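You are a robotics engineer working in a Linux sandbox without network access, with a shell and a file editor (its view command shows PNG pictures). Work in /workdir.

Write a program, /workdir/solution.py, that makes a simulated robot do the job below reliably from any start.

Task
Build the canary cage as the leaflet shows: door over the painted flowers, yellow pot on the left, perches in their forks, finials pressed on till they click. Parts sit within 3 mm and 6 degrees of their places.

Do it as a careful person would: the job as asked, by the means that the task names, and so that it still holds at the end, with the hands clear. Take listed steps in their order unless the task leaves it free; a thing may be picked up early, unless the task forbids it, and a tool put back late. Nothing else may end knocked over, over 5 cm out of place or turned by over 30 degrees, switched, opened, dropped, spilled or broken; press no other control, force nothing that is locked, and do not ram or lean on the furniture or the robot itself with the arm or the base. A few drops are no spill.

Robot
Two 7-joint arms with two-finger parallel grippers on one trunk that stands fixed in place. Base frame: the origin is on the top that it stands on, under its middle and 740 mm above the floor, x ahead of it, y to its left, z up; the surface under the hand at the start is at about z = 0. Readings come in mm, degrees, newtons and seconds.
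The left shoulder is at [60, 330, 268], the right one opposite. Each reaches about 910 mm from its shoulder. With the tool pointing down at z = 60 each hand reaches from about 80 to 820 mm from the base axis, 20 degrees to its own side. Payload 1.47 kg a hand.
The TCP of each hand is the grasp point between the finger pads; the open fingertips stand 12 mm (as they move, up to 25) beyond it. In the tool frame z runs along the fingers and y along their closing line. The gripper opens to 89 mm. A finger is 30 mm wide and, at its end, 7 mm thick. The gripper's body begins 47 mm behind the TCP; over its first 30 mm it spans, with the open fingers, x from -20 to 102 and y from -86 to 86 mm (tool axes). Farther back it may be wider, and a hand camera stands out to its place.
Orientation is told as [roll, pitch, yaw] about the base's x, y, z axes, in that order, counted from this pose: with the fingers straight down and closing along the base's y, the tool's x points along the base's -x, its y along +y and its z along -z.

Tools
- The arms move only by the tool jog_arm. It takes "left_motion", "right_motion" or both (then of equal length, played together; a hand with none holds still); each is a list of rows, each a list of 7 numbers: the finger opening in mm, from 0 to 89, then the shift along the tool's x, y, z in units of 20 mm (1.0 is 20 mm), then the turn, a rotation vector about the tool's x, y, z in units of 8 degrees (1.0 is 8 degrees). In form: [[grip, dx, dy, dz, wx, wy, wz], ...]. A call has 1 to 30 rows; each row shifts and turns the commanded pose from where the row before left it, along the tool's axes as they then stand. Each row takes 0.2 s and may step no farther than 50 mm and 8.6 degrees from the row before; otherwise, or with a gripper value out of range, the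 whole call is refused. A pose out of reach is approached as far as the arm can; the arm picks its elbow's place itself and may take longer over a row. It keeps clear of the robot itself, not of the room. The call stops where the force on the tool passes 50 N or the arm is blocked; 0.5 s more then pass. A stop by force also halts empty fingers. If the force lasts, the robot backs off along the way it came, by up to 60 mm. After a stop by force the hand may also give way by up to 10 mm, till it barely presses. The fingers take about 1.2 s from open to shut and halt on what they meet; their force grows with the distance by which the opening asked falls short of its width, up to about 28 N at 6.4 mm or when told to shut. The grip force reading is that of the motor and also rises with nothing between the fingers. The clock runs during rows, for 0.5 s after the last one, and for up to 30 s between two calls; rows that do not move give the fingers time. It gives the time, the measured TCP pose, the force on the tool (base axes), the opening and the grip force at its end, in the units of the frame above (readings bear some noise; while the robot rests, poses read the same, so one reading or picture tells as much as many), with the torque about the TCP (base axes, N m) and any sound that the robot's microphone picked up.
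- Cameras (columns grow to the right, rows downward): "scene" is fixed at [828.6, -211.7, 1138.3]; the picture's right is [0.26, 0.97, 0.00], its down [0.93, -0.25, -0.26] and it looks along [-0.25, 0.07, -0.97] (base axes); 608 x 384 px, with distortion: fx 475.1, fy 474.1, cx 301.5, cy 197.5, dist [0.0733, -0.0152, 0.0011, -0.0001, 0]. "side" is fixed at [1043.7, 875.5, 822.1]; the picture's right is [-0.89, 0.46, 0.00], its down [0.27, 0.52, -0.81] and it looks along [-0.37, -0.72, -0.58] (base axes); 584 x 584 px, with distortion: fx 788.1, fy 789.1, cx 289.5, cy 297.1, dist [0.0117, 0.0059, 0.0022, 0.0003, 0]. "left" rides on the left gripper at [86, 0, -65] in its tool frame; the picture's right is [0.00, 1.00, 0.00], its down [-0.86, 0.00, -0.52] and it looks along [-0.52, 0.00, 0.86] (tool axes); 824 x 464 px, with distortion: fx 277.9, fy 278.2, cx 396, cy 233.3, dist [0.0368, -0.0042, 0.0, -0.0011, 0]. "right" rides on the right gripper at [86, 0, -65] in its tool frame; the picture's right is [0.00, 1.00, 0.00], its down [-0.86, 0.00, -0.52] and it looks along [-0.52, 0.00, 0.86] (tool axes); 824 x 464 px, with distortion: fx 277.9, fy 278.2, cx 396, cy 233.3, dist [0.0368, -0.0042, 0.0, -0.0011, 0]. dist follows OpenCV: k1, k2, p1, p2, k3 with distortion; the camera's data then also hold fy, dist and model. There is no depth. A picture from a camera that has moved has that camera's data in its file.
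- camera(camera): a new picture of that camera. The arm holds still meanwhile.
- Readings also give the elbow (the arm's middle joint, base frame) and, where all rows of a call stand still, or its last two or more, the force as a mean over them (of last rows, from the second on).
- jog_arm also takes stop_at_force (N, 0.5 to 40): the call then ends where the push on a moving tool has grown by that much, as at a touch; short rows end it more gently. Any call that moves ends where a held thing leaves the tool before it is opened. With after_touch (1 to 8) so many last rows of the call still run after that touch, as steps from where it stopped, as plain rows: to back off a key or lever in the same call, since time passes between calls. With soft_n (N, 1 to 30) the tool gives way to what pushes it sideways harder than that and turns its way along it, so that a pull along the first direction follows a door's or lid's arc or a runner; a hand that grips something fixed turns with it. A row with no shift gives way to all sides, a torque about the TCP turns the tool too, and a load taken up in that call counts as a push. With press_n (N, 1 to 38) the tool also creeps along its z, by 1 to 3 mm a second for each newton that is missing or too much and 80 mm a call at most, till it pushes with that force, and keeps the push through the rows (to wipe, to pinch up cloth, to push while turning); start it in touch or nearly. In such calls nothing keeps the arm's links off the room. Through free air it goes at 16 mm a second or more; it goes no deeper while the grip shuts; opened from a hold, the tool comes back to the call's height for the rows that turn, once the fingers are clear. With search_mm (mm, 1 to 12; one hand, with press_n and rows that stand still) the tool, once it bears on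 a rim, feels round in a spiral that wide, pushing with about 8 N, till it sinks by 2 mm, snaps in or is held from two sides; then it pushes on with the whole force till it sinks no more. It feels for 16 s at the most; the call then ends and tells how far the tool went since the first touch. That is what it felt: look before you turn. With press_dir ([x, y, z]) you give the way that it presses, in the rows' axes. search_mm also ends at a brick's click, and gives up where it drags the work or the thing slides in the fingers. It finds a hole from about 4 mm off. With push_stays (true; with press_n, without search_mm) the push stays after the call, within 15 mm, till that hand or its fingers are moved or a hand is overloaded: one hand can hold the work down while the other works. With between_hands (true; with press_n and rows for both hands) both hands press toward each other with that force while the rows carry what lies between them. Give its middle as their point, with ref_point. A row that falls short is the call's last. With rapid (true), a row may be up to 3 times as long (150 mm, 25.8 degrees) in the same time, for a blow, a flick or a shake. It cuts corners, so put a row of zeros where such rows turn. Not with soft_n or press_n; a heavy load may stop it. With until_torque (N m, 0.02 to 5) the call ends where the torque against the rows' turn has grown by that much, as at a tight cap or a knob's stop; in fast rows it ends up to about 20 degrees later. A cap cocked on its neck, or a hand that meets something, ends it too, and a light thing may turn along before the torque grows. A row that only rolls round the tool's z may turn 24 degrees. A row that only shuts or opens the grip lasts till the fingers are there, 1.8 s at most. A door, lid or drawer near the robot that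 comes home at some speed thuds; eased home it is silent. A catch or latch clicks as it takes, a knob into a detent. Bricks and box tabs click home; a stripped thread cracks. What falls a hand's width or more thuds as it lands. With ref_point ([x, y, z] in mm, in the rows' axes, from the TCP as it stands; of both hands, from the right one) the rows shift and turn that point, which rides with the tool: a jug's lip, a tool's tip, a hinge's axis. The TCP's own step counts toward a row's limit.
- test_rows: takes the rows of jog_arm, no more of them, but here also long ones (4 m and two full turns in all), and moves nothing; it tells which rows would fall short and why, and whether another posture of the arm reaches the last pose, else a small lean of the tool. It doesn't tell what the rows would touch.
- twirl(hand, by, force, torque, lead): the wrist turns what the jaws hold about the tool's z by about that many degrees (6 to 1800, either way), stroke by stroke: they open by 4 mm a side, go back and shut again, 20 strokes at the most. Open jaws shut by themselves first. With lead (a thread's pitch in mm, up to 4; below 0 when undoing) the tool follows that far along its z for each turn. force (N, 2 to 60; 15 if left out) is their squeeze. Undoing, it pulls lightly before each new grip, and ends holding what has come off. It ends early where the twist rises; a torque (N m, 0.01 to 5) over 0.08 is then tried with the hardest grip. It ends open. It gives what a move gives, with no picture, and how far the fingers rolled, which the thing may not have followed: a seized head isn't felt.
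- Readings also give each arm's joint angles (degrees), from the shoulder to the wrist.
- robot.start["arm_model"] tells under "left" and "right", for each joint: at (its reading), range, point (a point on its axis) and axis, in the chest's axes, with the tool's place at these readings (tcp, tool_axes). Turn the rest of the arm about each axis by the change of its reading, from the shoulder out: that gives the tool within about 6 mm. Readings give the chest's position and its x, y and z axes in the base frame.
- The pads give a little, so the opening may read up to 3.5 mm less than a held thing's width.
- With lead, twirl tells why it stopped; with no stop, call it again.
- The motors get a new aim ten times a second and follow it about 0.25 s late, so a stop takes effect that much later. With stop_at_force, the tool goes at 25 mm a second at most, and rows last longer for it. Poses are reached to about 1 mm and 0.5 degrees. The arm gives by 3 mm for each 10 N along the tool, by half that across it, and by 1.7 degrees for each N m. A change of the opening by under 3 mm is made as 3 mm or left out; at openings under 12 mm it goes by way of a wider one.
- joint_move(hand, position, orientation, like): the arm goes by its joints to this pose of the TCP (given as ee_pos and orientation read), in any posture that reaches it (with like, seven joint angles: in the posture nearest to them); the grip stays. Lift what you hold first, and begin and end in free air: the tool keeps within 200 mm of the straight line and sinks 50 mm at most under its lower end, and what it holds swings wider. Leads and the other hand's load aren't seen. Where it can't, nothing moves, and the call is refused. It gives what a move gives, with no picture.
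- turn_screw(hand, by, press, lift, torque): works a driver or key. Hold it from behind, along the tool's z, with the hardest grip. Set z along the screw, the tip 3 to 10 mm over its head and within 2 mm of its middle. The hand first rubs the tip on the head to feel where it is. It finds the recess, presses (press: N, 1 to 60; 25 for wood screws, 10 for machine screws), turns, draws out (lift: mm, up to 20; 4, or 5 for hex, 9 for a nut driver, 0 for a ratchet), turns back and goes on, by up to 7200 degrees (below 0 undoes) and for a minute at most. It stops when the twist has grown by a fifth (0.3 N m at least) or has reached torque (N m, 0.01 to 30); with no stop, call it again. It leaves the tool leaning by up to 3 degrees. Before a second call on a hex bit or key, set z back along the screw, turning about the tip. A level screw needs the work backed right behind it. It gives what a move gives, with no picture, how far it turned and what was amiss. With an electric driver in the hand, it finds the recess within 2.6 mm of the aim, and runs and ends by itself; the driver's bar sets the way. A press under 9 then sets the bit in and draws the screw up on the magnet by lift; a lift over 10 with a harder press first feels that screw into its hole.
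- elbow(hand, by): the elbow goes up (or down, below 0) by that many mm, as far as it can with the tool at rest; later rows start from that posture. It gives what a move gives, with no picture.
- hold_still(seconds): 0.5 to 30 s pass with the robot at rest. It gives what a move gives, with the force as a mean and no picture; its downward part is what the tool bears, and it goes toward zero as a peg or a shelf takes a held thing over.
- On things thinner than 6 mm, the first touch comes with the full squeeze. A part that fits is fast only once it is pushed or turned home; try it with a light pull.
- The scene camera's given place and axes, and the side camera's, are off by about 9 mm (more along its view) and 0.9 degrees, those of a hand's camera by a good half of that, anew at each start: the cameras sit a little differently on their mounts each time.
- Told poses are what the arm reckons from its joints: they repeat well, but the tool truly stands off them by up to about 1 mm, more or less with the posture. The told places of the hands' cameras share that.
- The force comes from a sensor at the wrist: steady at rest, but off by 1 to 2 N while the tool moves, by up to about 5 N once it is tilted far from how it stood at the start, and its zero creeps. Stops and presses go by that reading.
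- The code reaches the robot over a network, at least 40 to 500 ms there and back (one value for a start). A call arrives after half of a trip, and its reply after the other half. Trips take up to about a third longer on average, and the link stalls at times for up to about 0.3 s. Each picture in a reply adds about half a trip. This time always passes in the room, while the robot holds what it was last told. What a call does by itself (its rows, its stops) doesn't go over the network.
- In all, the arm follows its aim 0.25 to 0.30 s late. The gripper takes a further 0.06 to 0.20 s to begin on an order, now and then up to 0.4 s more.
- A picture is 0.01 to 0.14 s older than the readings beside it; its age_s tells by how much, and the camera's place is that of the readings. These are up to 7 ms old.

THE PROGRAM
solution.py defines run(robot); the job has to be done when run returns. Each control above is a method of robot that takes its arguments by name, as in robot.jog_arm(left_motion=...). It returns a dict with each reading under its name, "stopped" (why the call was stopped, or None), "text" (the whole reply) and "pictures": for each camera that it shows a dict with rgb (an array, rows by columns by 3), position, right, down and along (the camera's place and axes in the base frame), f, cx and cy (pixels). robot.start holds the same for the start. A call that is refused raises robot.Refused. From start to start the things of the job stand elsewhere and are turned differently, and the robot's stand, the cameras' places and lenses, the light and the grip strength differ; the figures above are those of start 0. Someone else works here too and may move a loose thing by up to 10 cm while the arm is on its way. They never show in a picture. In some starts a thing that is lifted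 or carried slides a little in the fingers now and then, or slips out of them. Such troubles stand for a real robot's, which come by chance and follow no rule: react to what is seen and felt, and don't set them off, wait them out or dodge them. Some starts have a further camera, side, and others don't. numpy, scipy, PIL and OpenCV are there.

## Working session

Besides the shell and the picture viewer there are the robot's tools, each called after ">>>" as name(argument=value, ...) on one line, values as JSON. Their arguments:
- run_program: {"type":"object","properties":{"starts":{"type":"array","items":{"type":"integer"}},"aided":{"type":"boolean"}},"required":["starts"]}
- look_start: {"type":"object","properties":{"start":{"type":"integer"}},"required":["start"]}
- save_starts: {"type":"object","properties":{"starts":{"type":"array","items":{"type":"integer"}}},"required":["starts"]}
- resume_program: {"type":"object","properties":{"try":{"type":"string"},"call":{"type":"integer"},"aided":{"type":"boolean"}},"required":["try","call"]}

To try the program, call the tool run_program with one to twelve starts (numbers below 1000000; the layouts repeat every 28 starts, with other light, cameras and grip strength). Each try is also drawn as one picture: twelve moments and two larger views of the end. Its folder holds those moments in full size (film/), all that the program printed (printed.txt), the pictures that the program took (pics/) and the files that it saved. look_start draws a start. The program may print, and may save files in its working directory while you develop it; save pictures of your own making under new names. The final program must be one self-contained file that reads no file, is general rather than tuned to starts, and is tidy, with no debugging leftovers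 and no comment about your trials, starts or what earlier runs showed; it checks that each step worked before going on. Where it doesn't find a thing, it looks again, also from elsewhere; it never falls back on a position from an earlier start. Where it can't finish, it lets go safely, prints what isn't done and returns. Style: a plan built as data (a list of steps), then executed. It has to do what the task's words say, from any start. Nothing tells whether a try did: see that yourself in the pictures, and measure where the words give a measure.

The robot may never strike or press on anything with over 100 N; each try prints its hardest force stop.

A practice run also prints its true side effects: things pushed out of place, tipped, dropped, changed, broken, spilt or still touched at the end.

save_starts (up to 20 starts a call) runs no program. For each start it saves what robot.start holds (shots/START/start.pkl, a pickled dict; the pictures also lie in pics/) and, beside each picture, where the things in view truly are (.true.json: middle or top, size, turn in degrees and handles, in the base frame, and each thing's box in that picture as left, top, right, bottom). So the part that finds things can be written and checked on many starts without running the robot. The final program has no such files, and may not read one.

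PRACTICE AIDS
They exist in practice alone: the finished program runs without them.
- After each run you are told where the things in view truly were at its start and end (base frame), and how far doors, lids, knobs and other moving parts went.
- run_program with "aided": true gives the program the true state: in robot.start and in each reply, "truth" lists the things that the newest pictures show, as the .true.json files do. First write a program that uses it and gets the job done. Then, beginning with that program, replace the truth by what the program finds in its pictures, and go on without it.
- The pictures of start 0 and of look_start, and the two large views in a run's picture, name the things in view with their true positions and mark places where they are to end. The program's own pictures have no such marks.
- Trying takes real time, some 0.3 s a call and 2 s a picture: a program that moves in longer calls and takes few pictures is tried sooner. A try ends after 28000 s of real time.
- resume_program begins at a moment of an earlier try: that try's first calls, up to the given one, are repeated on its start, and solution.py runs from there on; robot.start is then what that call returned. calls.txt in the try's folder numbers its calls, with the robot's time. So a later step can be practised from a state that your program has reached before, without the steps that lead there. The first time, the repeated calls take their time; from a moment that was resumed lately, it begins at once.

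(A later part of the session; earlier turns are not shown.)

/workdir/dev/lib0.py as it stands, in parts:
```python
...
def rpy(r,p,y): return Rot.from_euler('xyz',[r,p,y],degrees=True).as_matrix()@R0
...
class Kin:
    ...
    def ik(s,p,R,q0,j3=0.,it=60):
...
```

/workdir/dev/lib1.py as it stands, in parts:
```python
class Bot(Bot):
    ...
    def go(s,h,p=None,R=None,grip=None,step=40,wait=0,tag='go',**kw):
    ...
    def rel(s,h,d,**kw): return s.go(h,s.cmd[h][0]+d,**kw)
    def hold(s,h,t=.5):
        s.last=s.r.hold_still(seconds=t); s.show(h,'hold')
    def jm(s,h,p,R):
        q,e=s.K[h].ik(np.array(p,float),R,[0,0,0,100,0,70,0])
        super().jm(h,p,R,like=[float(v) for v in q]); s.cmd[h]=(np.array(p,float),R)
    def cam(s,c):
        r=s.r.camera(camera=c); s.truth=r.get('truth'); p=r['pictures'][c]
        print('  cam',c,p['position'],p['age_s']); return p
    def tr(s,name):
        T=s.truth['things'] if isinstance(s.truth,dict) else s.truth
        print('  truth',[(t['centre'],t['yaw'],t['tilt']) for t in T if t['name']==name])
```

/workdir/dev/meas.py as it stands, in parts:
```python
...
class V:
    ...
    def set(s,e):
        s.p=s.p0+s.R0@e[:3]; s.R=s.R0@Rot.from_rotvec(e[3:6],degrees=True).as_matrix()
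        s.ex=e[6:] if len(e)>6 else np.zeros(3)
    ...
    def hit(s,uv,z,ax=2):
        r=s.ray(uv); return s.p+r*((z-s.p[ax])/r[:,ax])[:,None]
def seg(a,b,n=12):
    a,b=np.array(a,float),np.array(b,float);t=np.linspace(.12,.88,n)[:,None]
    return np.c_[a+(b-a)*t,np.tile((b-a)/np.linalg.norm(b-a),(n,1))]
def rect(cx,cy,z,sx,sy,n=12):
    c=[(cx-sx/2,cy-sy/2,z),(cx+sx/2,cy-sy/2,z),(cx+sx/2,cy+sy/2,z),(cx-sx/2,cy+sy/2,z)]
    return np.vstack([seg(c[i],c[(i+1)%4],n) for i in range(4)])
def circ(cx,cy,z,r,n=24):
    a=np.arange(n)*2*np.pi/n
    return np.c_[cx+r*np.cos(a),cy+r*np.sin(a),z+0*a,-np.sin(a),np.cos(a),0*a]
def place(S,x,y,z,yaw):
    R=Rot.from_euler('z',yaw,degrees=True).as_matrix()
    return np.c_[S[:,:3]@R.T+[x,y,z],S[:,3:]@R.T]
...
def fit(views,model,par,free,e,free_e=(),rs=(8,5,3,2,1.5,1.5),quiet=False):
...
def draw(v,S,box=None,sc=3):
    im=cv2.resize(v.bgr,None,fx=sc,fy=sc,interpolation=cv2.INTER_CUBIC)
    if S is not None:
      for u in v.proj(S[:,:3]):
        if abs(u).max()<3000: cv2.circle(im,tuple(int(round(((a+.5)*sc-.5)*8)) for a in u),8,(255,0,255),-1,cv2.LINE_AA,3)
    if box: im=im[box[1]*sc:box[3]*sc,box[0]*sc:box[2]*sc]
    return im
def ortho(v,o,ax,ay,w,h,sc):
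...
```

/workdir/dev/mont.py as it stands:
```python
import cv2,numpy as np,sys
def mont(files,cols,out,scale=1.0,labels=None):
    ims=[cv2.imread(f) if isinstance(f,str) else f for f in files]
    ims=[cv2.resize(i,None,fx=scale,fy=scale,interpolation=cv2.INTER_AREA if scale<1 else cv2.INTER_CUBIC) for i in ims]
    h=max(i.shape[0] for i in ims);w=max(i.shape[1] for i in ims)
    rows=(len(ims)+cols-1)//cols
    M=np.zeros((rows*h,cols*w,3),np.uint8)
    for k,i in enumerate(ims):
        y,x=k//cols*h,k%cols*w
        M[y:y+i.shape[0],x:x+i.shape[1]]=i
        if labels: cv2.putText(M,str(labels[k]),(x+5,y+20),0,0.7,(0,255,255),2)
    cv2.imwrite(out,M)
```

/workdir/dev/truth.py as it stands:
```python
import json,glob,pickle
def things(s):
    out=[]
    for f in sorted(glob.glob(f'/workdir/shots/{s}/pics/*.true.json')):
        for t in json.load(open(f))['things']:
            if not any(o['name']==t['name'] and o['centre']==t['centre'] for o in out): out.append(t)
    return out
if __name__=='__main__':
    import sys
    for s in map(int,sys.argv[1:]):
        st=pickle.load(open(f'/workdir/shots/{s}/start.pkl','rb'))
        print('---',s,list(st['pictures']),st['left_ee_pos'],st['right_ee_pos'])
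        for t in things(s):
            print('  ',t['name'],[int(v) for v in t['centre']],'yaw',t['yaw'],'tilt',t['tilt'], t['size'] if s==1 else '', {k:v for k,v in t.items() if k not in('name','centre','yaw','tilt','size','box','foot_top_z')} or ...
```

View /workdir/v/a.png

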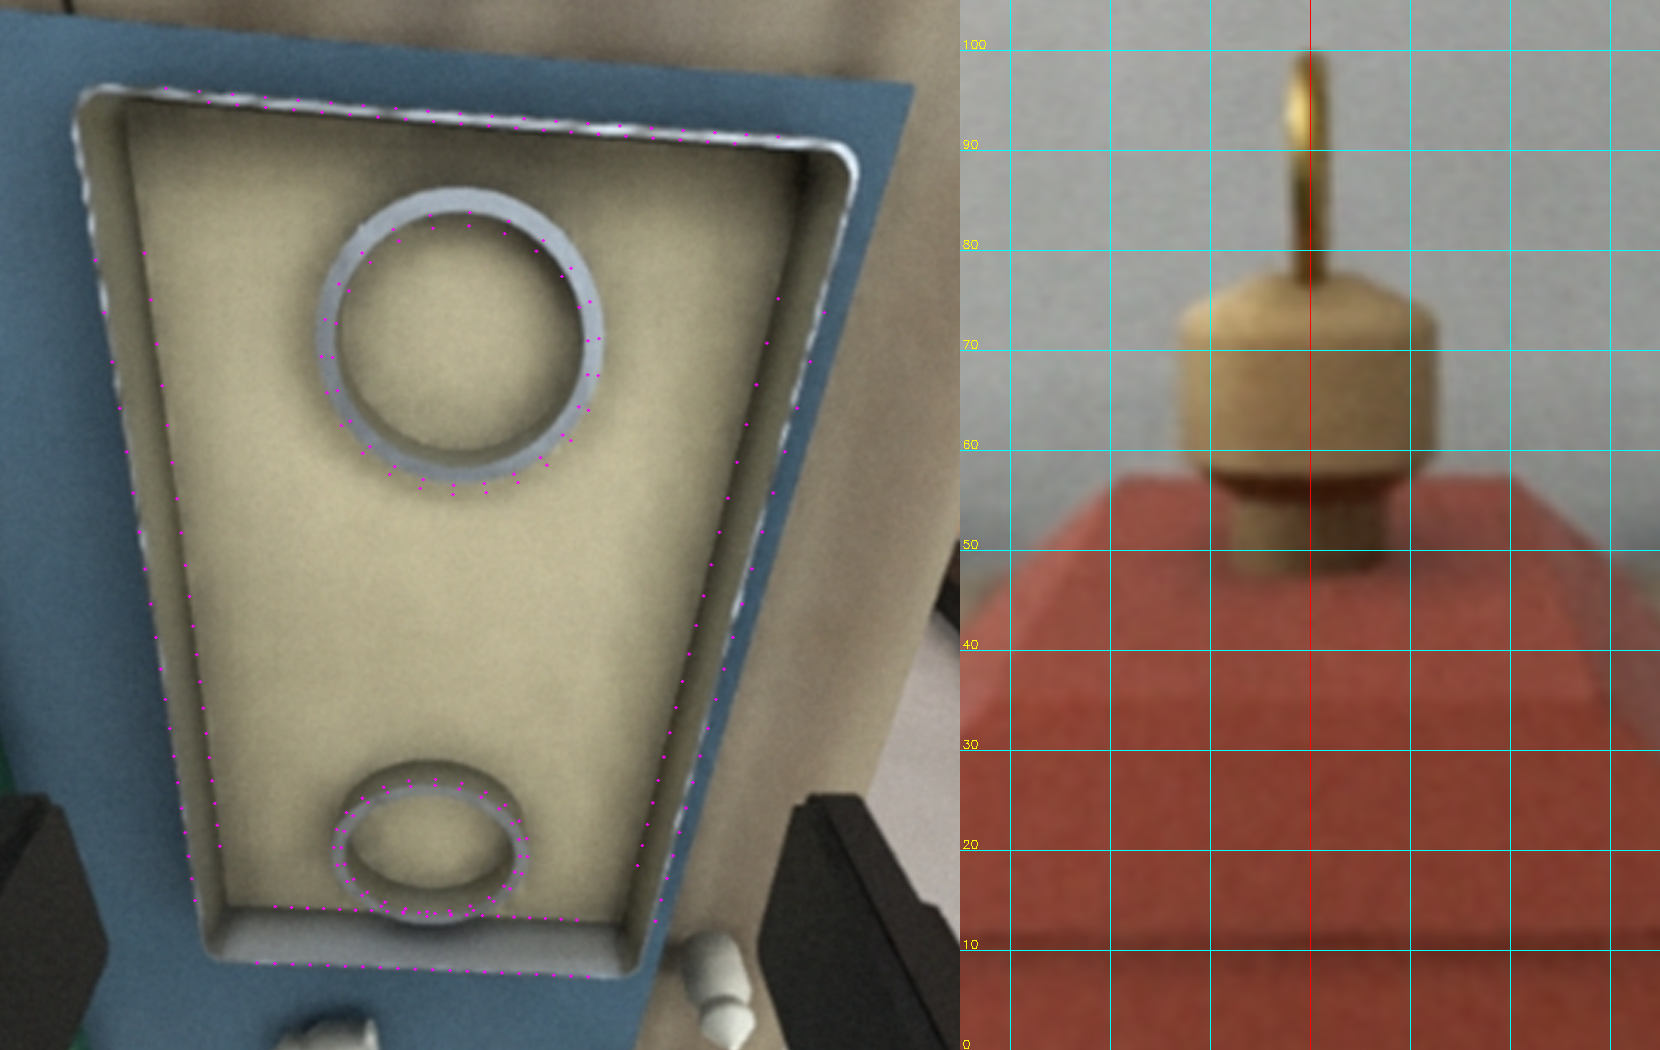

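```bash
cd /workdir; cat > dev/t4.py <<'E'
import sys;sys.path.insert(0,'/workdir/dev')
from meas import *
import meas
D='/workdir/runs/005_start4/pics/';D6='/workdir/runs/006_start4/pics/'
e=np.array([4.16,-1.05,0.66,-0.31,0.12,0.04,0,-0.45,-1.52])
R=[V(D+f'{i:03d}_right.png') for i in(31,34,36)]+[V(D6+f'{i:03d}_right.png') for i in(42,44,47,49)]
def tray(p):
    S=[]
    for a in(-1,1): S+=[circ(a*p['cx'],p['cy'],p['rz'],p['ro']),circ(a*p['cx'],p['cy'],p['rz'],p['ri'])]
    return place(np.vstack(S),676.5,-431.9,0,86.2)
p=dict(cx=55,cy=0,rz=25.5,ro=22,ri=19)
p,_=fit(R,tray,p,['cx','cy','rz','ro','ri'],e,rs=(2,2,1.5,1.5))
def mat(p): return place(rect(0,0,p['z'],p['X'],p['Y'],40),p['x'],p['y'],0,p['yaw'])
v=R[0];print('right mat corners',v.hit([[273,31],[643,59],[312,336]],14))
L=[V(D+f'{i:03d}_left.png') for i in(45,47,49,52,54,56,60,63,66,68)]
def base(p):
    S=[rect(0,0,34,250,180,30),rect(0,0,34,172,102,24)]
    for a in(-1,1):
        for b in(-1,1): S.append(rect(a*105,b*70,34,21,21,5))
    return place(np.vstack(S),p['x'],p['y'],0,p['yaw'])
p,el=fit(L[:5],base,dict(x=590,y=-170,yaw=90),[],np.zeros(9),range(6),rs=(10,8,5,3,2,1.5))
for v in L:v.set(el)
print('left mat corners',L[3].hit([[171,55],[527,56]],14),L[9].hit([[273,62],[658,57]],14),L[0].hit([[375,212],[562,212]],14))
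def both(p): return np.vstack([base(p),place(rect(0,0,14,p['X'],p['Y'],60),p['mx'],p['my'],0,p['myaw'])])
p.update(X=380,Y=310,mx=570,my=140,myaw=0)
p,el=fit(L,both,p,['X','Y','mx','my','myaw'],el,range(6),rs=(12,8,5,3,2))
p,el=fit(L,both,p,['X','Y','mx','my','myaw','x','y','yaw'],el,range(9),rs=(3,2,1.5))
v=L[9]
def tops(p):
    S=[]
    for i in range(4):
        x=p['x']+55*i;y=p['y'];z=p['h'];g=p['g']/2;d=p['d']
        P=[(10,-10),(10,10),(g,10),(g,10-d),(-g,10-d),(-g,10),(-10,10),(-10,g),(-10+d,g),(-10+d,-g),(-10,-g),(-10,-10)]
        S+=[seg((x+P[k][0],y+P[k][1],z),(x+P[k-1][0],y+P[k-1][1],z),6) for k in range(12)]
    return np.vstack(S)
for h in (172,176,180):
  q,_=fit([L[9],L[8],L[1]],tops,dict(x=430,y=253,h=h,g=7.5,d=5),['x','y','h','g','d'],el,rs=(6,4,3,2,1.5))
a=draw(L[9],tops(q),(180,100,640,190),3.5 and 3)
X,Y,Z=np.eye(3)
b=ortho(L[3],np.array([569.5+3,95,14]),Y,Z,(-105,105),(0,145),6.5)
c=ortho(L[8],np.array([540,253,14]),X,Z,(-20,20),(150,190),8)
d=ortho(R[5],np.array([0,0,23]),X,Y,(630,690),(-580,-530),8)
W=np.zeros((270+943+400,1380,3),np.uint8);W[:270]=a;W[270:270+b.shape[0],:b.shape[1]]=b;W[1213:1213+320,:320]=c;W[1213:,400:880]=d
cv2.imwrite('/workdir/v/a.png',W);print(list(el.round(2)))
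E
python3 dev/t4.py | cut -c1-250
```

```text
{'cx': 54.92, 'cy': 0.08, 'rz': 26.29, 'ro': 21.48, 'ri': 18.7} e [ 4.16 -1.05  0.66 -0.31  0.12  0.04  0.   -0.45 -1.52] n 520 med 0.309
right mat corners [[ 744.97 -345.64   14.  ]
 [ 727.66 -620.27   14.  ]
 [ 411.03 -321.42   14.  ]]
{} e [-0.76  1.22 -2.44 -0.11 -0.15 -0.02  0.    0.    0.  ] n 859 med 0.137
left mat corners [[739.12 284.05  14.  ]
 [739.   -15.64  14.  ]] [[399.06 286.11  14.  ]
 [735.42 286.42  14.  ]] [[399.21 286.96  14.  ]
 [399.81 -13.09  14.  ]]
{'X': 371.85, 'Y': 299.62, 'mx': 576.82, 'my': 135.49, 'myaw': 0.17} e [-1.27  1.35 -2.07 -0.29 -0.01 -0.23  0.    0.    0.  ] n 3359 med 0.445
{'X': 374.51, 'Y': 299.93, 'mx': 577.8, 'my': 135.55, 'myaw': -0.01, 'x': 588.45, 'y': -169.95, 'yaw': 90.02} e [-2.22  1.24 -3.31 -0.12 -0.33  0.    0.11 -2.15 -0.99] n 3295 med 0.289
{'x': 429.11, 'y': 253.59, 'h': 177.67, 'g': 7.46, 'd': 4.59} e [-2.22  1.24 -3.31 -0.12 -0.33  0.    0.11 -2.15 -0.99] n 619 med 0.512
{'x': 427.85, 'y': 253.9, 'h': 179.55, 'g': 7.39, 'd': 4.58} e [-2.22  1.24 -3.31 -0.12 -0.33  0.    0.11 -2.15 -0.99] n 804 med 0.331
{'x': 427.85, 'y': 253.9, 'h': 179.55, 'g': 7.39, 'd': 4.58} e [-2.22  1.24 -3.31 -0.12 -0.33  0.    0.11 -2.15 -0.99] n 804 med 0.33
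[np.float64(-2.22), np.float64(1.24), np.float64(-3.31), np.float64(-0.12), np.float64(-0.33), np.float64(0.0), np.float64(0.11), np.float64(-2.15), np.float64(-0.99)]
```

View /workdir/v/a.png

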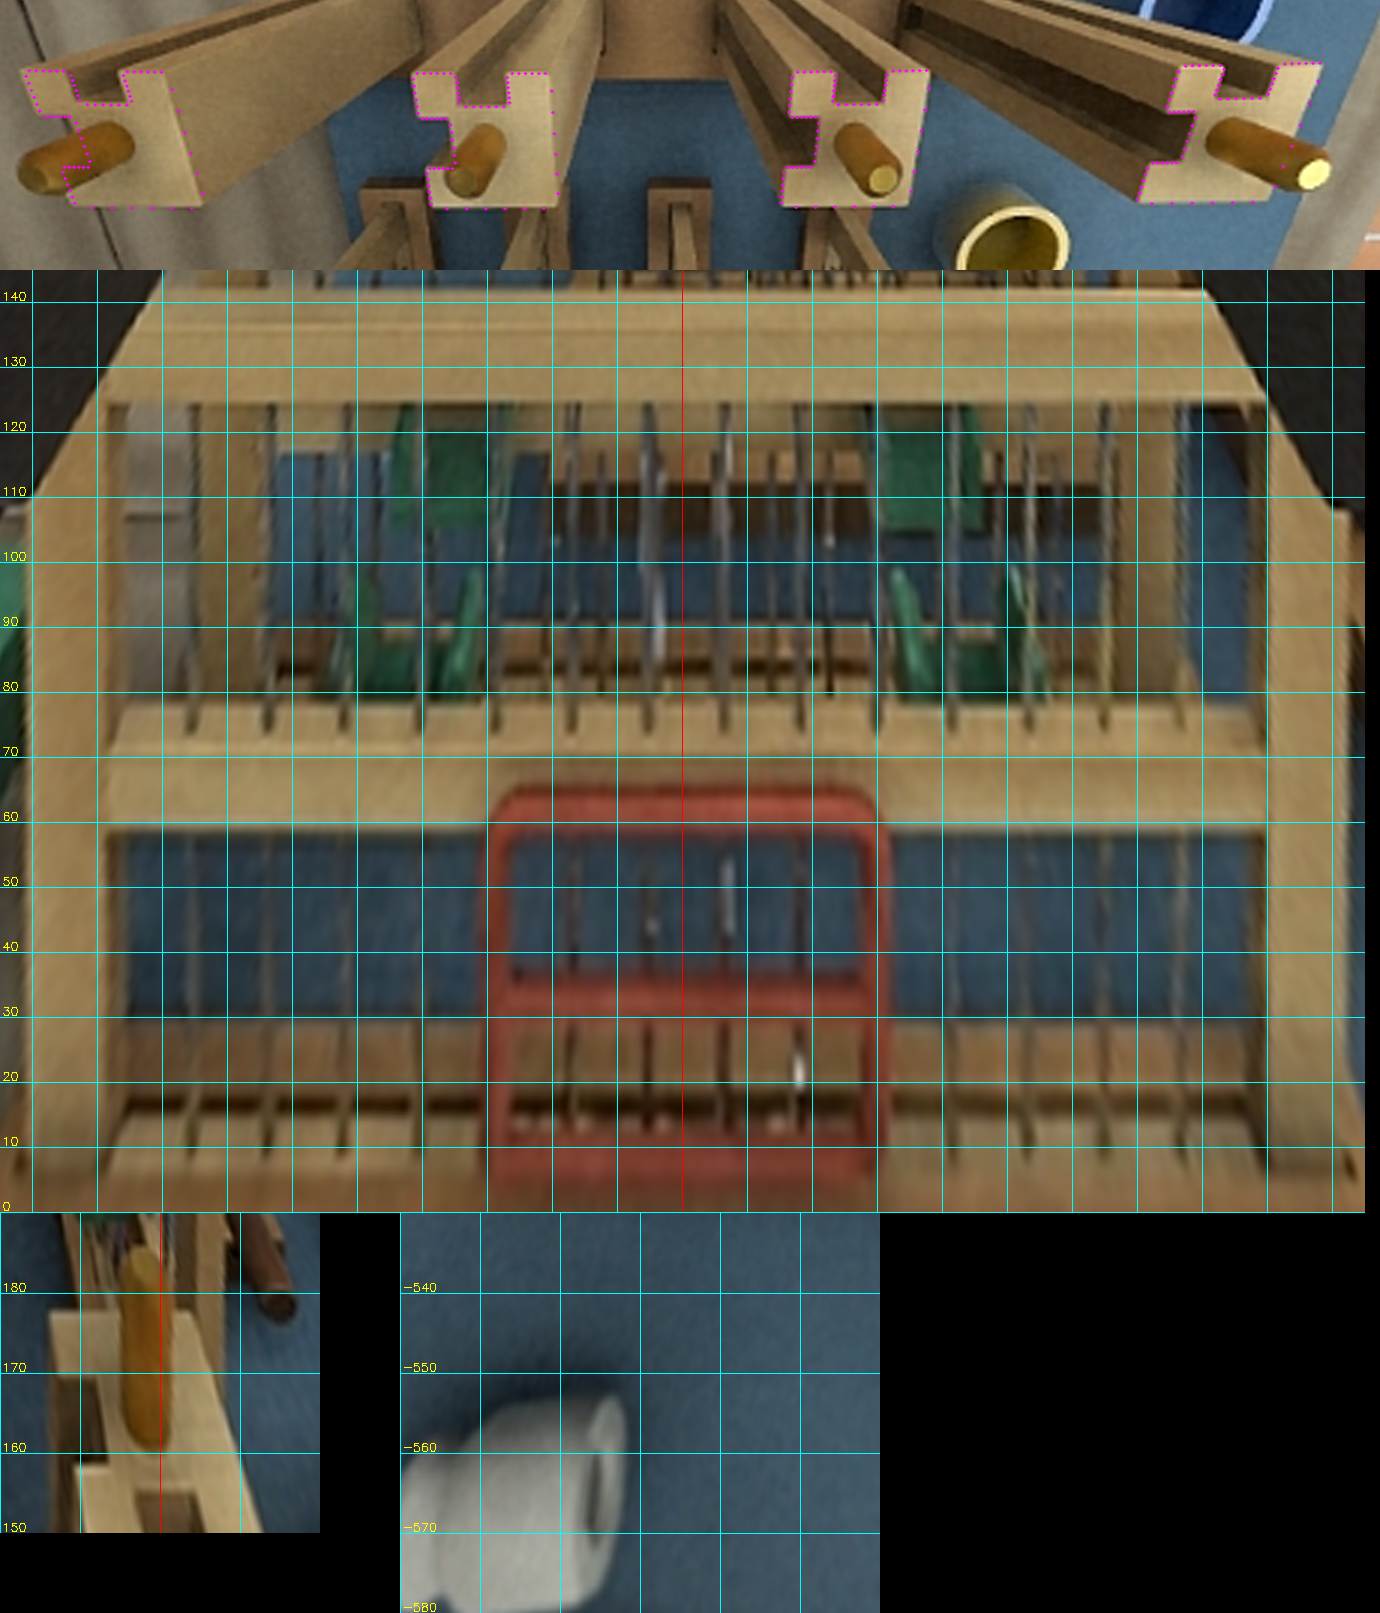

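```bash
cd /workdir
cat > dev/t5.py <<'E'
import sys;sys.path.insert(0,'/workdir/dev')
from meas import *
from truth import things
import matplotlib; matplotlib.use('Agg'); import matplotlib.pyplot as plt
E
python3 dev/t5.py; cat > dev/t5.py <<'E'
import sys;sys.path.insert(0,'/workdir/dev')
from meas import *
from truth import things
W=np.full((1000,1400,3),255,np.uint8)
def xy(a,b): return int((a+1.2)*500),int((0.9-b)*450)
for a in np.arange(-1.2,1.6,.2): cv2.line(W,(xy(a,0)[0],0),(xy(a,0)[0],1000),(200,200,200));cv2.putText(W,f'{a:.1f}',(xy(a,0)[0],990),0,.5,0)
for b in np.arange(-1.2,1,.2): cv2.line(W,(0,xy(0,b)[1]),(1400,xy(0,b)[1]),(200,200,200));cv2.putText(W,f'{b:.1f}',(0,xy(0,b)[1]),0,.5,0)
rng=np.random.default_rng(0)
for s in range(28):
    for c in('scene','left','right'):
        im=cv2.GaussianBlur(cv2.imread(f'/workdir/shots/{s}/pics/000_{c}.png'),(0,0),.8).astype(float)
        T=json.load(open(f'/workdir/shots/{s}/pics/000_{c}.true.json'))['things']
        for t in T:
            if 'box' not in t: continue
            x0,y0,x1,y1=np.maximum(t['box'],0);P=im[y0:y1,x0:x1].reshape(-1,3)
            if len(P)<10: continue
            for q in P[rng.integers(len(P),size=60)]:
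                if q.max()>40: cv2.circle(W,xy(np.log((q[2]+4)/(q[1]+4)),np.log((q[0]+4)/(q[1]+4))),1,tuple(q),-1)
cv2.imwrite('/workdir/v/a.png',W)
E
python3 dev/t5.py
```

```text
Traceback (most recent call last):
  File "/workdir/dev/t5.py", line 4, in <module>
    import matplotlib; matplotlib.use('Agg'); import matplotlib.pyplot as plt
    ^^^^^^^^^^^^^^^^^
ModuleNotFoundError: No module named 'matplotlib'
```

View /workdir/v/a.png

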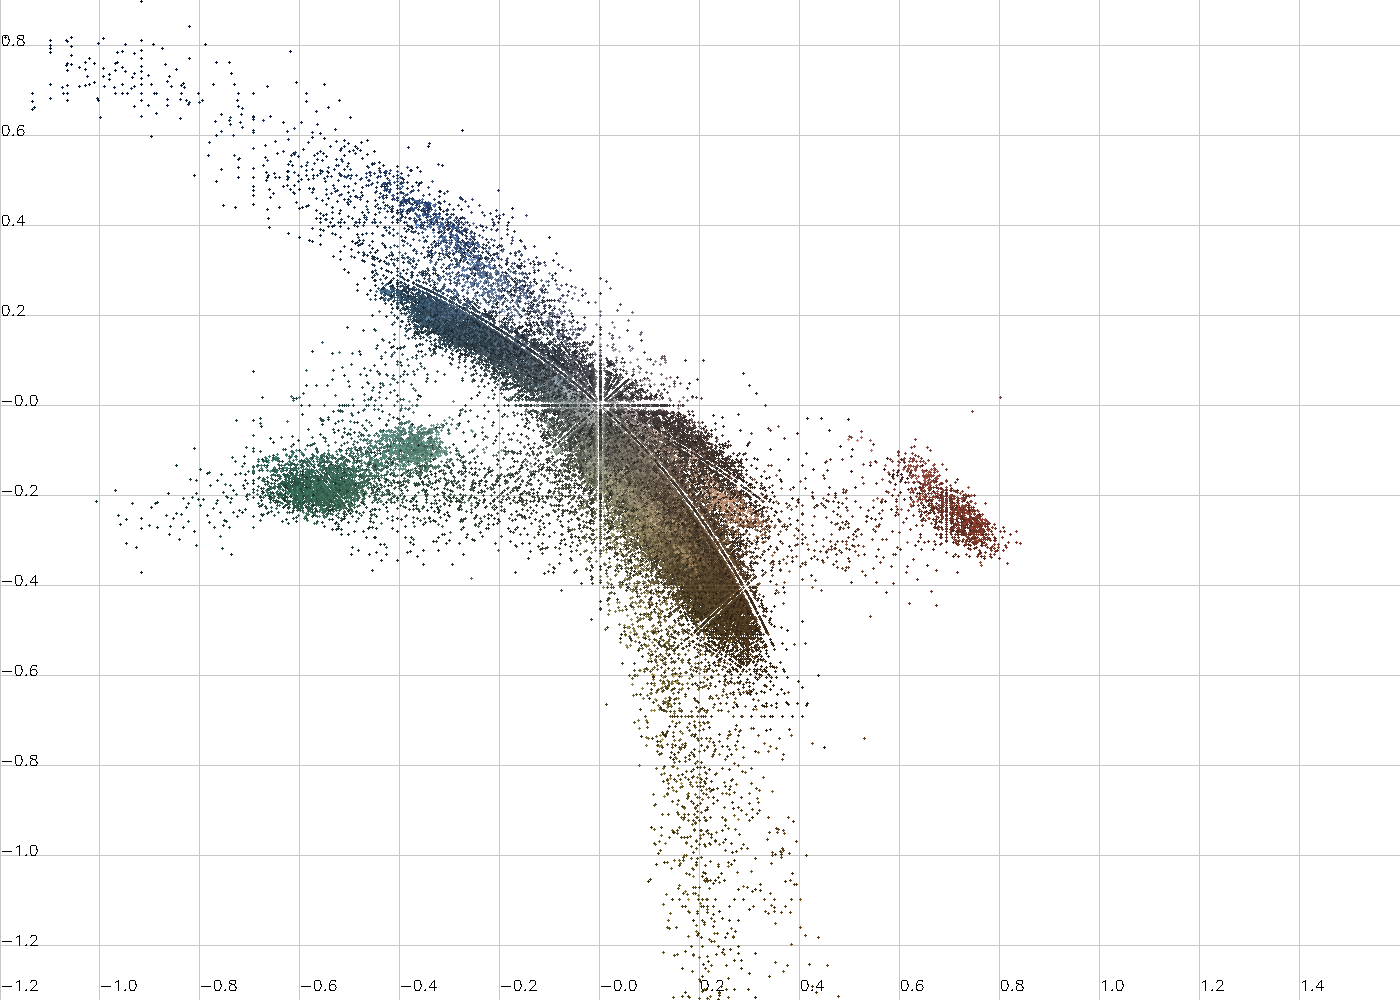

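```bash
cd /workdir; cat dev/lib0.py dev/lib1.py > solution.py; cat >> solution.py <<'E'
def look(cam,target,up):
    a=np.array(target,float)-cam;a/=np.linalg.norm(a);d=np.array(up,float);d-=a*(a@d);d/=np.linalg.norm(d)
    C=np.c_[np.cross(d,a),d,a];M=np.array([[0,1,0],[-.856,0,-.517],[-.517,0,.856]]).T
    R=Rot.from_matrix(C@M.T).as_matrix();return cam-R@[86.4,0,-64.8],R
def run(robot):
    b=Bot(robot);h='right';l='left'
    b.go(h,[480,-300,380],rpy(0,0,0))
    b.jm(h,[450,-400,380],rpy(0,0,180))
    b.go(l,[450,400,380],rpy(0,0,0))
    b.jm(l,[520,250,350],rpy(0,0,180))
    for p,y in(([520,-90,260],180),([520,-60,260],270),([520,-100,240],120),([480,-120,200],70),([450,-130,200],20)):
        if y==120: b.go(l,None,rpy(0,0,190))
        b.go(l,p,rpy(0,0,y),wait=1); b.cam(l)
    b.go(l,[500,0,300],rpy(0,0,90),grip=30)
    b.go(l,[570,95,220],wait=2); b.cam(l)
    b.go(l,[570,95,160],step=15); b.cam(l); b.go(l,grip=0); b.cam(l)
    b.go(l,[570,95,310],step=15,wait=3); b.hold(l); b.cam(l)
    b.go(l,[520,-20,320],rpy(0,0,180),wait=1); b.cam(l)
    b.go(h,*look(np.array([520,-200,290.]),[520,-20,250],[0,0,1]) if 0 else look(np.array([520,-200,330.]),[520,-20,260],[0,0,1]),wait=1); b.cam(h)
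    b.go(l,None,rpy(0,0,135),wait=1); b.cam(h)
    b.go(l,None,rpy(0,0,90),wait=1); b.cam(h)
    b.go(l,None,rpy(0,0,20),wait=1); b.cam(h)
    b.go(l,None,rpy(0,0,90))
    b.go(l,[570,95,310]); b.go(l,[570,95,175],wait=1); b.go(l,[570,95,158],step=4,stop_at_force=4); b.go(l,grip=30)
    b.go(l,[570,95,280]); b.go(l,[595,253,250],rpy(0,0,180),grip=40,wait=2); b.cam(l)
    b.go(l,[595,253,170],step=15); b.go(l,grip=0); b.cam(l)
    b.go(l,[595,253,370],step=15,wait=3); b.hold(l); b.cam(l)
    b.go(l,[520,-20,370],wait=1); b.cam(h)
    b.go(l,[520,-20,420],rpy(0,0,100),wait=1); b.cam(h)
    b.go(l,[520,-65,350],rpy(0,0,180),wait=1)
    b.go(l,[519,-65,193],wait=2); b.cam(l); b.cam(h)
    b.go(l,[519,-65,150],step=4,stop_at_force=4); b.hold(l); b.cam(l); b.tr('corner post')
    b.go(l,grip=40); b.rel(l,[0,0,80]); b.cam(l); b.tr('corner post')
    b.go(l,[520,0,350]); b.go(l,[667,254,250],grip=55); b.go(l,[667,254,90],wait=2); b.cam(l)
    b.go(l,[667,254,50],step=15); b.go(l,grip=0); b.cam(l); b.go(l,[667,254,250],step=20); b.hold(l)
    b.go(l,[520,0,330]); b.go(l,[520,-80,320],rpy(0,0,90),wait=1); b.cam(h)
    b.go(l,[520,100,350],rpy(0,0,180))
    b.go(h,[600,-400,250],rpy(0,0,180),grip=35); b.go(h,[748.5,-552,90]); b.cam(h); b.go(h,[748.5,-552,27],step=10); b.go(h,grip=0); b.cam(h)
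    b.go(h,[748.5,-552,80],step=15); b.go(h,[520,-200,330],rpy(0,0,270+0) if 0 else rpy(0,0,180)); b.cam(h)
    b.go(h,[520,-170,330],rpy(0,0,100))
    b.go(l,*look(np.array([520,-80,320.]),[520,-170,300],[0,0,1]),wait=1); b.cam(l)
    b.go(h,[520,-170,330],rpy(0,0,170),wait=1); b.cam(l)
E
python3 - <<'E'
exec(open('/workdir/solution.py').read())
st=pickle.load(open('/workdir/shots/4/start.pkl','rb'))
for h,c,t in(('right',[520,-200,330.],[520,-20,260]),('left',[520,-80,320.],[520,-170,300])):
    p,R=look(np.array(c),t,[0,0,1]);print(p,R[:,2],R[:,0],Kin(st['arm_model'][h]).ik(p,R,[0,0,0,100,0,70,0]))
E
```

```text
[520.         -92.00922298 331.41141023] [ 0.          0.61040365 -0.79209051] [ 0.         -0.79209051 -0.61040365] (array([ 1.30035067e+01, -1.52829441e+00,  1.57647473e-02,  1.09875618e+02,
        4.00154445e+01,  6.76772675e+01,  8.85827526e+01]), np.float64(4.09670877995964e-05))
[ 520.         -186.52800991  337.77028712] [-1.11022302e-16 -7.23454034e-01 -6.90372552e-01] [-2.77555756e-17  6.90372552e-01 -7.23454034e-01] (array([3.99235851e+01, 2.11112171e+01, 1.22045131e-02, 8.63950851e+01,
       4.69062655e+01, 4.94196576e+01, 1.05670685e+02]), np.float64(4.115852585801238e-05))
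```

```bash
cd /workdir; python3 - <<'E'
s=open('solution.py').read()
s=s.replace("look(np.array([520,-200,290.]),[520,-20,250],[0,0,1]) if 0 else look(np.array([520,-200,330.]),[520,-20,260],[0,0,1]),wait=1","look(np.array([520,-290,300.]),[520,-20,280],[0,0,1]),grip=0,wait=1")
s=s.replace("look(np.array([520,-80,320.]),[520,-170,300],[0,0,1]),wait=1","look(np.array([520,30,320.]),[520,-170,350],[0,0,1]),wait=1")
s=s.replace("b.go(l,[520,0,330]); b.go(l,[520,-80,320],rpy(0,0,90),wait=1); b.cam(h)","b.go(l,[520,0,330]); b.go(l,[520,-90,290],rpy(0,0,270),wait=1); b.cam(h); b.go(l,[520,0,330],rpy(0,0,180)); b.go(l,[667,254,250]); b.go(l,[667,254,60]); b.go(l,[667,254,45],step=4,stop_at_force=4); b.go(l,grip=55); b.go(l,[667,254,260]); b.go(l,grip=0)")
open('solution.py','w').write(s)
E
```

```text
(no output)
```

>>> run_program(starts=[4], aided=true)

```text
start 4: the program ran to its end; ended at 168 s after 97 calls; force stops 0; side effects: none; picture: runs/007_start4/film.png
truly, at the start (base frame, mm): cage base middle [590.0, -170.0, 17.0], turned 90.0 degrees; floor tray middle [676.0, -432.0, 23.0], turned 86.0 degrees; cage roof middle [493.0, -468.0, 65.0], turned 86.0 degrees; corner post middle [430.0, 253.0, 106.0], turned 90.0 degrees; corner post middle [485.0, 253.0, 106.0], turned 90.0 degrees; corner post middle [540.0, 253.0, 106.0], turned 90.0 degrees; corner post middle [595.0, 253.0, 106.0], turned 90.0 degrees; door panel middle [570.0, 95.0, 84.0], turned 90.0 degrees; back panel middle [527.0, 95.0, 84.0], turned -90.0 degrees; end panel middle [470.0, 130.0, 84.0], turned 90.0 degrees; end panel middle [422.0, 130.0, 84.0], turned 90.0 degrees; perch middle [625.0, 65.0, 28.0], turned 90.0 degrees; perch middle [668.0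, 65.0, 28.0], turned 90.0 degrees; seed pot middle [630.0, 180.0, 29.0], turned 90.0 degrees; water pot middle [667.0, 254.0, 29.0], turned -9.0 degrees; finial middle [748.0, -552.0, 15.0], turned 22.0 degrees
truly, at the end (base frame, mm): cage base middle [590.0, -170.0, 17.0], turned 90.0 degrees; floor tray middle [676.0, -432.0, 23.0], turned 86.0 degrees; cage roof middle [493.0, -468.0, 65.0], turned 86.0 degrees; corner post middle [430.0, 253.0, 106.0], turned 90.0 degrees; corner post middle [485.0, 253.0, 106.0], turned 90.0 degrees; corner post middle [540.0, 253.0, 106.0], turned 90.0 degrees; corner post middle [520.0, -65.0, 102.0], turned 90.0 degrees; door panel middle [653.0, 91.0, 47.0], turned 91.0 degrees; back panel middle [527.0, 95.0, 84.0], turned -90.0 degrees; end panel middle [470.0, 130.0, 84.0], turned 90.0 degrees; end panel middle [422.0, 130.0, 84.0], turned 90.0 degrees; perch middle [625.0, 65.0, 28.0], turned 90.0 degrees; perch middle [668.0, 62.0, 28.0], turned 90.0 degrees; seed pot middle [630.0, 180.0, 29.0], turned 90.0 degrees; water pot middle [667.0, 255.0, 29.0], turned -8.0 degrees; finial middle [748.0, -552.0, 15.0], turned 22.0 degrees
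] l [665.6, 255.6, 49.2] [0.2, 0.0, -179.8] F [-0.1, -0.5, 0.8] T [0.05, -0.01, 0.01] w 35.7 27.7 t 133.6 stopped in row 4 (left hand): the force on the tool changed by as much as was asked; the commanded pose now lies on the row's line, as far along as the tool got
go [665.6 255.6  49.2] l [665.6, 255.6, 49.1] [0.2, 0.0, -179.7] F [0.0, -0.3, 0.4] T [0.04, 0.0, 0.01] w 55.1 0.1 t 134.9 
go [667. 254. 260.] l [667.0, 253.8, 260.1] [0.3, 0.0, -179.8] F [0.1, -0.2, 0.4] T [0.03, 0.01, 0.01] w 55.1 0.1 t 137.1 
go [667. 254. 260.] l [667.0, 253.9, 260.0] [0.3, 0.0, -179.8] F [0.1, -0.2, 0.3] T [0.04, 0.01, 0.01] w 0.0 22.8 t 139.0 
go [520. 100. 350.] l [519.7, 100.7, 349.3] [0.1, 0.0, -179.7] F [-0.4, -0.3, -0.2] T [0.07, -0.05, 0.0] w 0.0 22.8 t 141.0 
go [ 600. -400.  250.] r [599.6, -400.4, 249.0] [0.0, -0.1, -179.8] F [-0.1, 0.2, -0.5] T [-0.04, -0.01, 0.02] w 34.8 0.2 t 144.5 
go [ 748.5 -552.    90. ] r [729.6, -540.3, 116.5] [0.0, -0.2, -179.9] F [-0.1, 0.3, -0.1] T [-0.07, 0.0, 0.02] w 34.8 0.0 t 147.8 stopped in row 7 (right hand): the arm was blocked (upper arm on something outside); the commanded pose is now the measured one
  cam right [ 817.3 -540.   181.3] 0.04
go [ 748.5 -552.    27. ] r [732.6, -547.5, 84.5] [0.1, 0.1, -179.8] F [0.0, 0.3, -0.4] T [-0.05, 0.01, 0.03] w 34.8 0.1 t 151.0 stopped in row 7 (right hand): the arm was blocked (upper arm on something outside); the commanded pose is now the measured one
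go [ 732.6 -547.5   84.5] r [732.6, -547.5, 84.5] [0.1, 0.1, -179.8] F [-0.1, 0.2, 0.1] T [-0.04, 0.0, 0.01] w 0.0 22.7 t 152.6 
  cam right [ 819.9 -547.5  149.6] 0.031
go [ 748.5 -552.    80. ] r [744.8, -550.5, 90.5] [0.3, 0.7, -179.8] F [0.6, 0.2, 2.1] T [-0.06, 0.06, 0.03] w 0.0 22.6 t 154.2 stopped in row 2 (right hand): the arm was blocked (upper arm on something outside); the commanded pose is now the measured one
go [ 520. -200.  330.] r [519.1, -199.6, 327.8] [0.0, 0.0, -180.0] F [0.3, 0.2, -0.3] T [-0.03, 0.03, 0.02] w 0.0 23.2 t 157.6 
  cam right [ 607.  -198.9  392.4] 0.036
go [ 520. -170.  330.] r [519.3, -169.7, 327.2] [0.0, 0.0, 99.9] F [0.1, 0.0, 0.0] T [0.0, 0.02, 0.02] w 0.0 22.9 t 160.8 
go [520.  -63.  374.9] l [520.5, -62.2, 375.7] [-0.5, -67.6, -89.5] F [0.2, 0.6, -0.3] T [-0.07, 0.01, -0.02] w 0.0 23.3 t 164.6 
  cam left [519.6  30.2 320.6] 0.032
go [ 520. -170.  330.] r [519.6, -169.8, 327.5] [0.1, -0.1, 170.0] F [-0.2, 0.0, 0.2] T [-0.01, -0.04, 0.02] w 0.0 22.9 t 167.7 
  cam left [519.7  30.2 320.6] 0.046
```

```bash
cd /workdir; grep -v "^  cam" runs/007*/printed.txt | grep -E "hold|stopped|truth|refus|27\.[0-9] t|28\.[0-9] t" | cut -c1-260 | head -50; ls runs/007*/pics/*.png | xargs -n1 basename | tr '\n' ' '
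```

```text
go [570.  95. 160.] l [569.9, 95.5, 160.1] [-0.3, 0.1, 90.0] F [1.1, -0.9, 0.1] T [0.01, -0.26, 0.02] w 6.1 27.0 t 39.8 
go [570.  95. 310.] l [569.1, 95.0, 309.9] [0.1, 0.1, 90.0] F [-0.2, -0.1, -0.6] T [0.02, -0.04, 0.0] w 6.1 27.1 t 43.6 
hold l [569.1, 95.0, 309.9] [0.1, 0.1, 90.0] F [-0.2, -0.1, -0.4] T [0.03, -0.03, 0.0] w 6.1 26.4 t 44.8 
go [520. -20. 320.] l [519.9, -19.4, 320.0] [0.0, -0.1, 135.1] F [0.1, -0.1, -0.3] T [0.02, 0.01, 0.0] w 6.1 27.3 t 55.1 
go [520. -20. 320.] l [519.7, -19.9, 319.6] [0.0, 0.0, 20.1] F [-0.2, -0.1, -0.4] T [0.03, -0.04, 0.01] w 6.1 27.3 t 60.9 
go [570.  95. 310.] l [569.7, 95.6, 309.6] [0.0, 0.1, 89.9] F [-0.2, -0.3, -0.5] T [0.04, -0.04, 0.01] w 6.1 27.2 t 65.4 
go [570.  95. 175.] l [569.1, 95.6, 174.0] [0.0, 0.0, 90.0] F [-0.2, -0.2, -0.4] T [0.03, -0.03, 0.0] w 6.1 27.0 t 67.2 
go [570.  95. 158.] l [569.8, 95.5, 173.8] [0.0, 0.0, 90.0] F [0.0, -0.5, 0.1] T [0.06, -0.02, 0.01] w 6.1 26.8 t 68.5 stopped in row 3 (left hand): the force on the tool changed by as much as was asked; the commanded pose now lies on the row's line, as far al
go [595. 253. 170.] l [594.7, 252.9, 170.2] [0.2, -0.2, 180.0] F [0.0, -0.2, 0.3] T [0.06, -0.02, 0.01] w 20.0 28.3 t 79.0 
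go [595. 253. 370.] l [594.8, 253.0, 370.1] [0.2, -0.2, 180.0] F [-0.2, 0.0, -0.3] T [0.0, -0.02, 0.0] w 20.0 28.1 t 83.5 
hold l [594.8, 253.0, 370.1] [0.2, -0.2, 180.0] F [-0.1, 0.0, -0.4] T [0.01, -0.01, 0.0] w 20.0 28.5 t 84.8 
go [520. -20. 370.] l [519.3, -20.1, 370.4] [-0.1, -0.1, -180.0] F [-0.1, -0.2, -0.1] T [0.03, -0.02, 0.0] w 20.0 28.3 t 87.9 
go [520. -20. 420.] l [519.6, -19.8, 420.8] [0.0, 0.3, 100.2] F [0.0, -0.3, -0.1] T [0.05, -0.01, 0.0] w 20.0 28.0 t 91.2 
go [520. -65. 350.] l [519.3, -64.3, 350.5] [0.0, 0.3, 179.9] F [0.1, -0.3, -0.2] T [0.06, 0.01, 0.01] w 20.0 27.7 t 94.6 
go [519. -65. 193.] l [518.5, -64.0, 193.5] [-0.2, 0.0, 179.9] F [-0.2, -0.3, -0.2] T [0.05, -0.04, 0.0] w 20.0 27.6 t 96.6 
go [519. -65. 150.] l [519.3, -65.1, 166.2] [-0.2, 0.1, 179.9] F [0.2, -0.3, 0.6] T [0.05, -0.07, 0.01] w 20.0 27.8 t 100.0 stopped in row 10 (left hand): the force on the tool changed by as much as was asked; the commanded pose now lies on the row's line, as 
hold l [519.2, -65.2, 166.2] [-0.2, 0.2, 179.9] F [0.6, -0.2, 0.3] T [0.03, -0.08, 0.02] w 20.0 27.6 t 101.3 
  truth [([430.0, 253.0, 106.0], 90.0, 0), ([485.0, 253.0, 106.0], 90.0, 0), ([540.0, 253.0, 106.0], 90.0, 0), ([519.0, -65.0, 102.0], 90.0, 0)]
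  truth [([430.0, 253.0, 106.0], 90.0, 0), ([485.0, 253.0, 106.0], 90.0, 0), ([540.0, 253.0, 106.0], 90.0, 0), ([520.0, -65.0, 102.0], 90.0, 0)]
go [667. 254.  50.] l [665.6, 254.4, 49.2] [0.0, 0.1, -180.0] F [0.3, -0.2, 0.8] T [0.04, -0.01, 0.0] w 35.7 28.3 t 113.8 
go [667. 254. 250.] l [665.6, 255.3, 248.2] [0.0, 0.0, 180.0] F [0.0, -0.3, -0.5] T [0.06, 0.0, 0.0] w 35.7 27.8 t 116.9 
hold l [665.6, 255.4, 248.8] [0.0, 0.1, 180.0] F [0.1, -0.3, -0.1] T [0.05, 0.02, 0.0] w 35.7 28.1 t 118.2 
go [520.   0. 330.] l [519.8, 2.8, 329.3] [-0.1, 0.0, -179.9] F [0.3, -0.2, 0.1] T [0.04, 0.03, 0.01] w 35.7 28.0 t 120.5 
go [520. -90. 290.] l [520.0, -88.5, 290.4] [-0.2, -0.1, -89.8] F [0.1, -0.3, 0.0] T [0.05, 0.01, 0.01] w 35.7 28.1 t 124.0 
go [520.   0. 330.] l [519.5, 1.8, 329.5] [0.2, 0.0, -179.8] F [0.0, -0.4, 0.2] T [0.07, -0.01, 0.01] w 35.7 28.0 t 127.6 
go [667. 254. 250.] l [665.9, 256.1, 248.5] [0.3, 0.0, -179.8] F [0.1, -0.4, 0.2] T [0.06, 0.0, 0.01] w 35.7 27.6 t 130.0 
go [667. 254.  60.] l [665.3, 255.4, 58.0] [0.2, 0.0, -179.8] F [-0.1, -0.4, -0.2] T [0.06, -0.01, 0.01] w 35.7 27.8 t 131.9 
go [667. 254.  45.] l [665.6, 255.6, 49.2] [0.2, 0.0, -179.8] F [-0.1, -0.5, 0.8] T [0.05, -0.01, 0.01] w 35.7 27.7 t 133.6 stopped in row 4 (left hand): the force on the tool changed by as much as was asked; the commanded pose now lies on the row's line, as f
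go [ 748.5 -552.    90. ] r [729.6, -540.3, 116.5] [0.0, -0.2, -179.9] F [-0.1, 0.3, -0.1] T [-0.07, 0.0, 0.02] w 34.8 0.0 t 147.8 stopped in row 7 (right hand): the arm was blocked (upper arm on something outside); the commanded pose is now the measured one
go [ 748.5 -552.    27. ] r [732.6, -547.5, 84.5] [0.1, 0.1, -179.8] F [0.0, 0.3, -0.4] T [-0.05, 0.01, 0.03] w 34.8 0.1 t 151.0 stopped in row 7 (right hand): the arm was blocked (upper arm on something outside); the commanded pose is now the measured one
go [ 748.5 -552.    80. ] r [744.8, -550.5, 90.5] [0.3, 0.7, -179.8] F [0.6, 0.2, 2.1] T [-0.06, 0.06, 0.03] w 0.0 22.6 t 154.2 stopped in row 2 (right hand): the arm was blocked (upper arm on something outside); the commanded pose is now the measured one
000_left.png 000_right.png 000_scene.png 000_side.png 008_left.png 011_left.png 015_left.png 017_left.png 020_left.png 023_left.png 026_left.png 028_left.png 032_left.png 035_left.png 037_right.png 040_right.png 042_right.png 045_right.png 055_left.png 058_left.png 062_left.png 064_right.png 067_right.png 071_left.png 072_right.png 075_left.png 079_left.png 084_left.png 087_left.png 094_right.png 108_right.png 111_right.png 115_right.png 118_left.png 121_left.png 
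```

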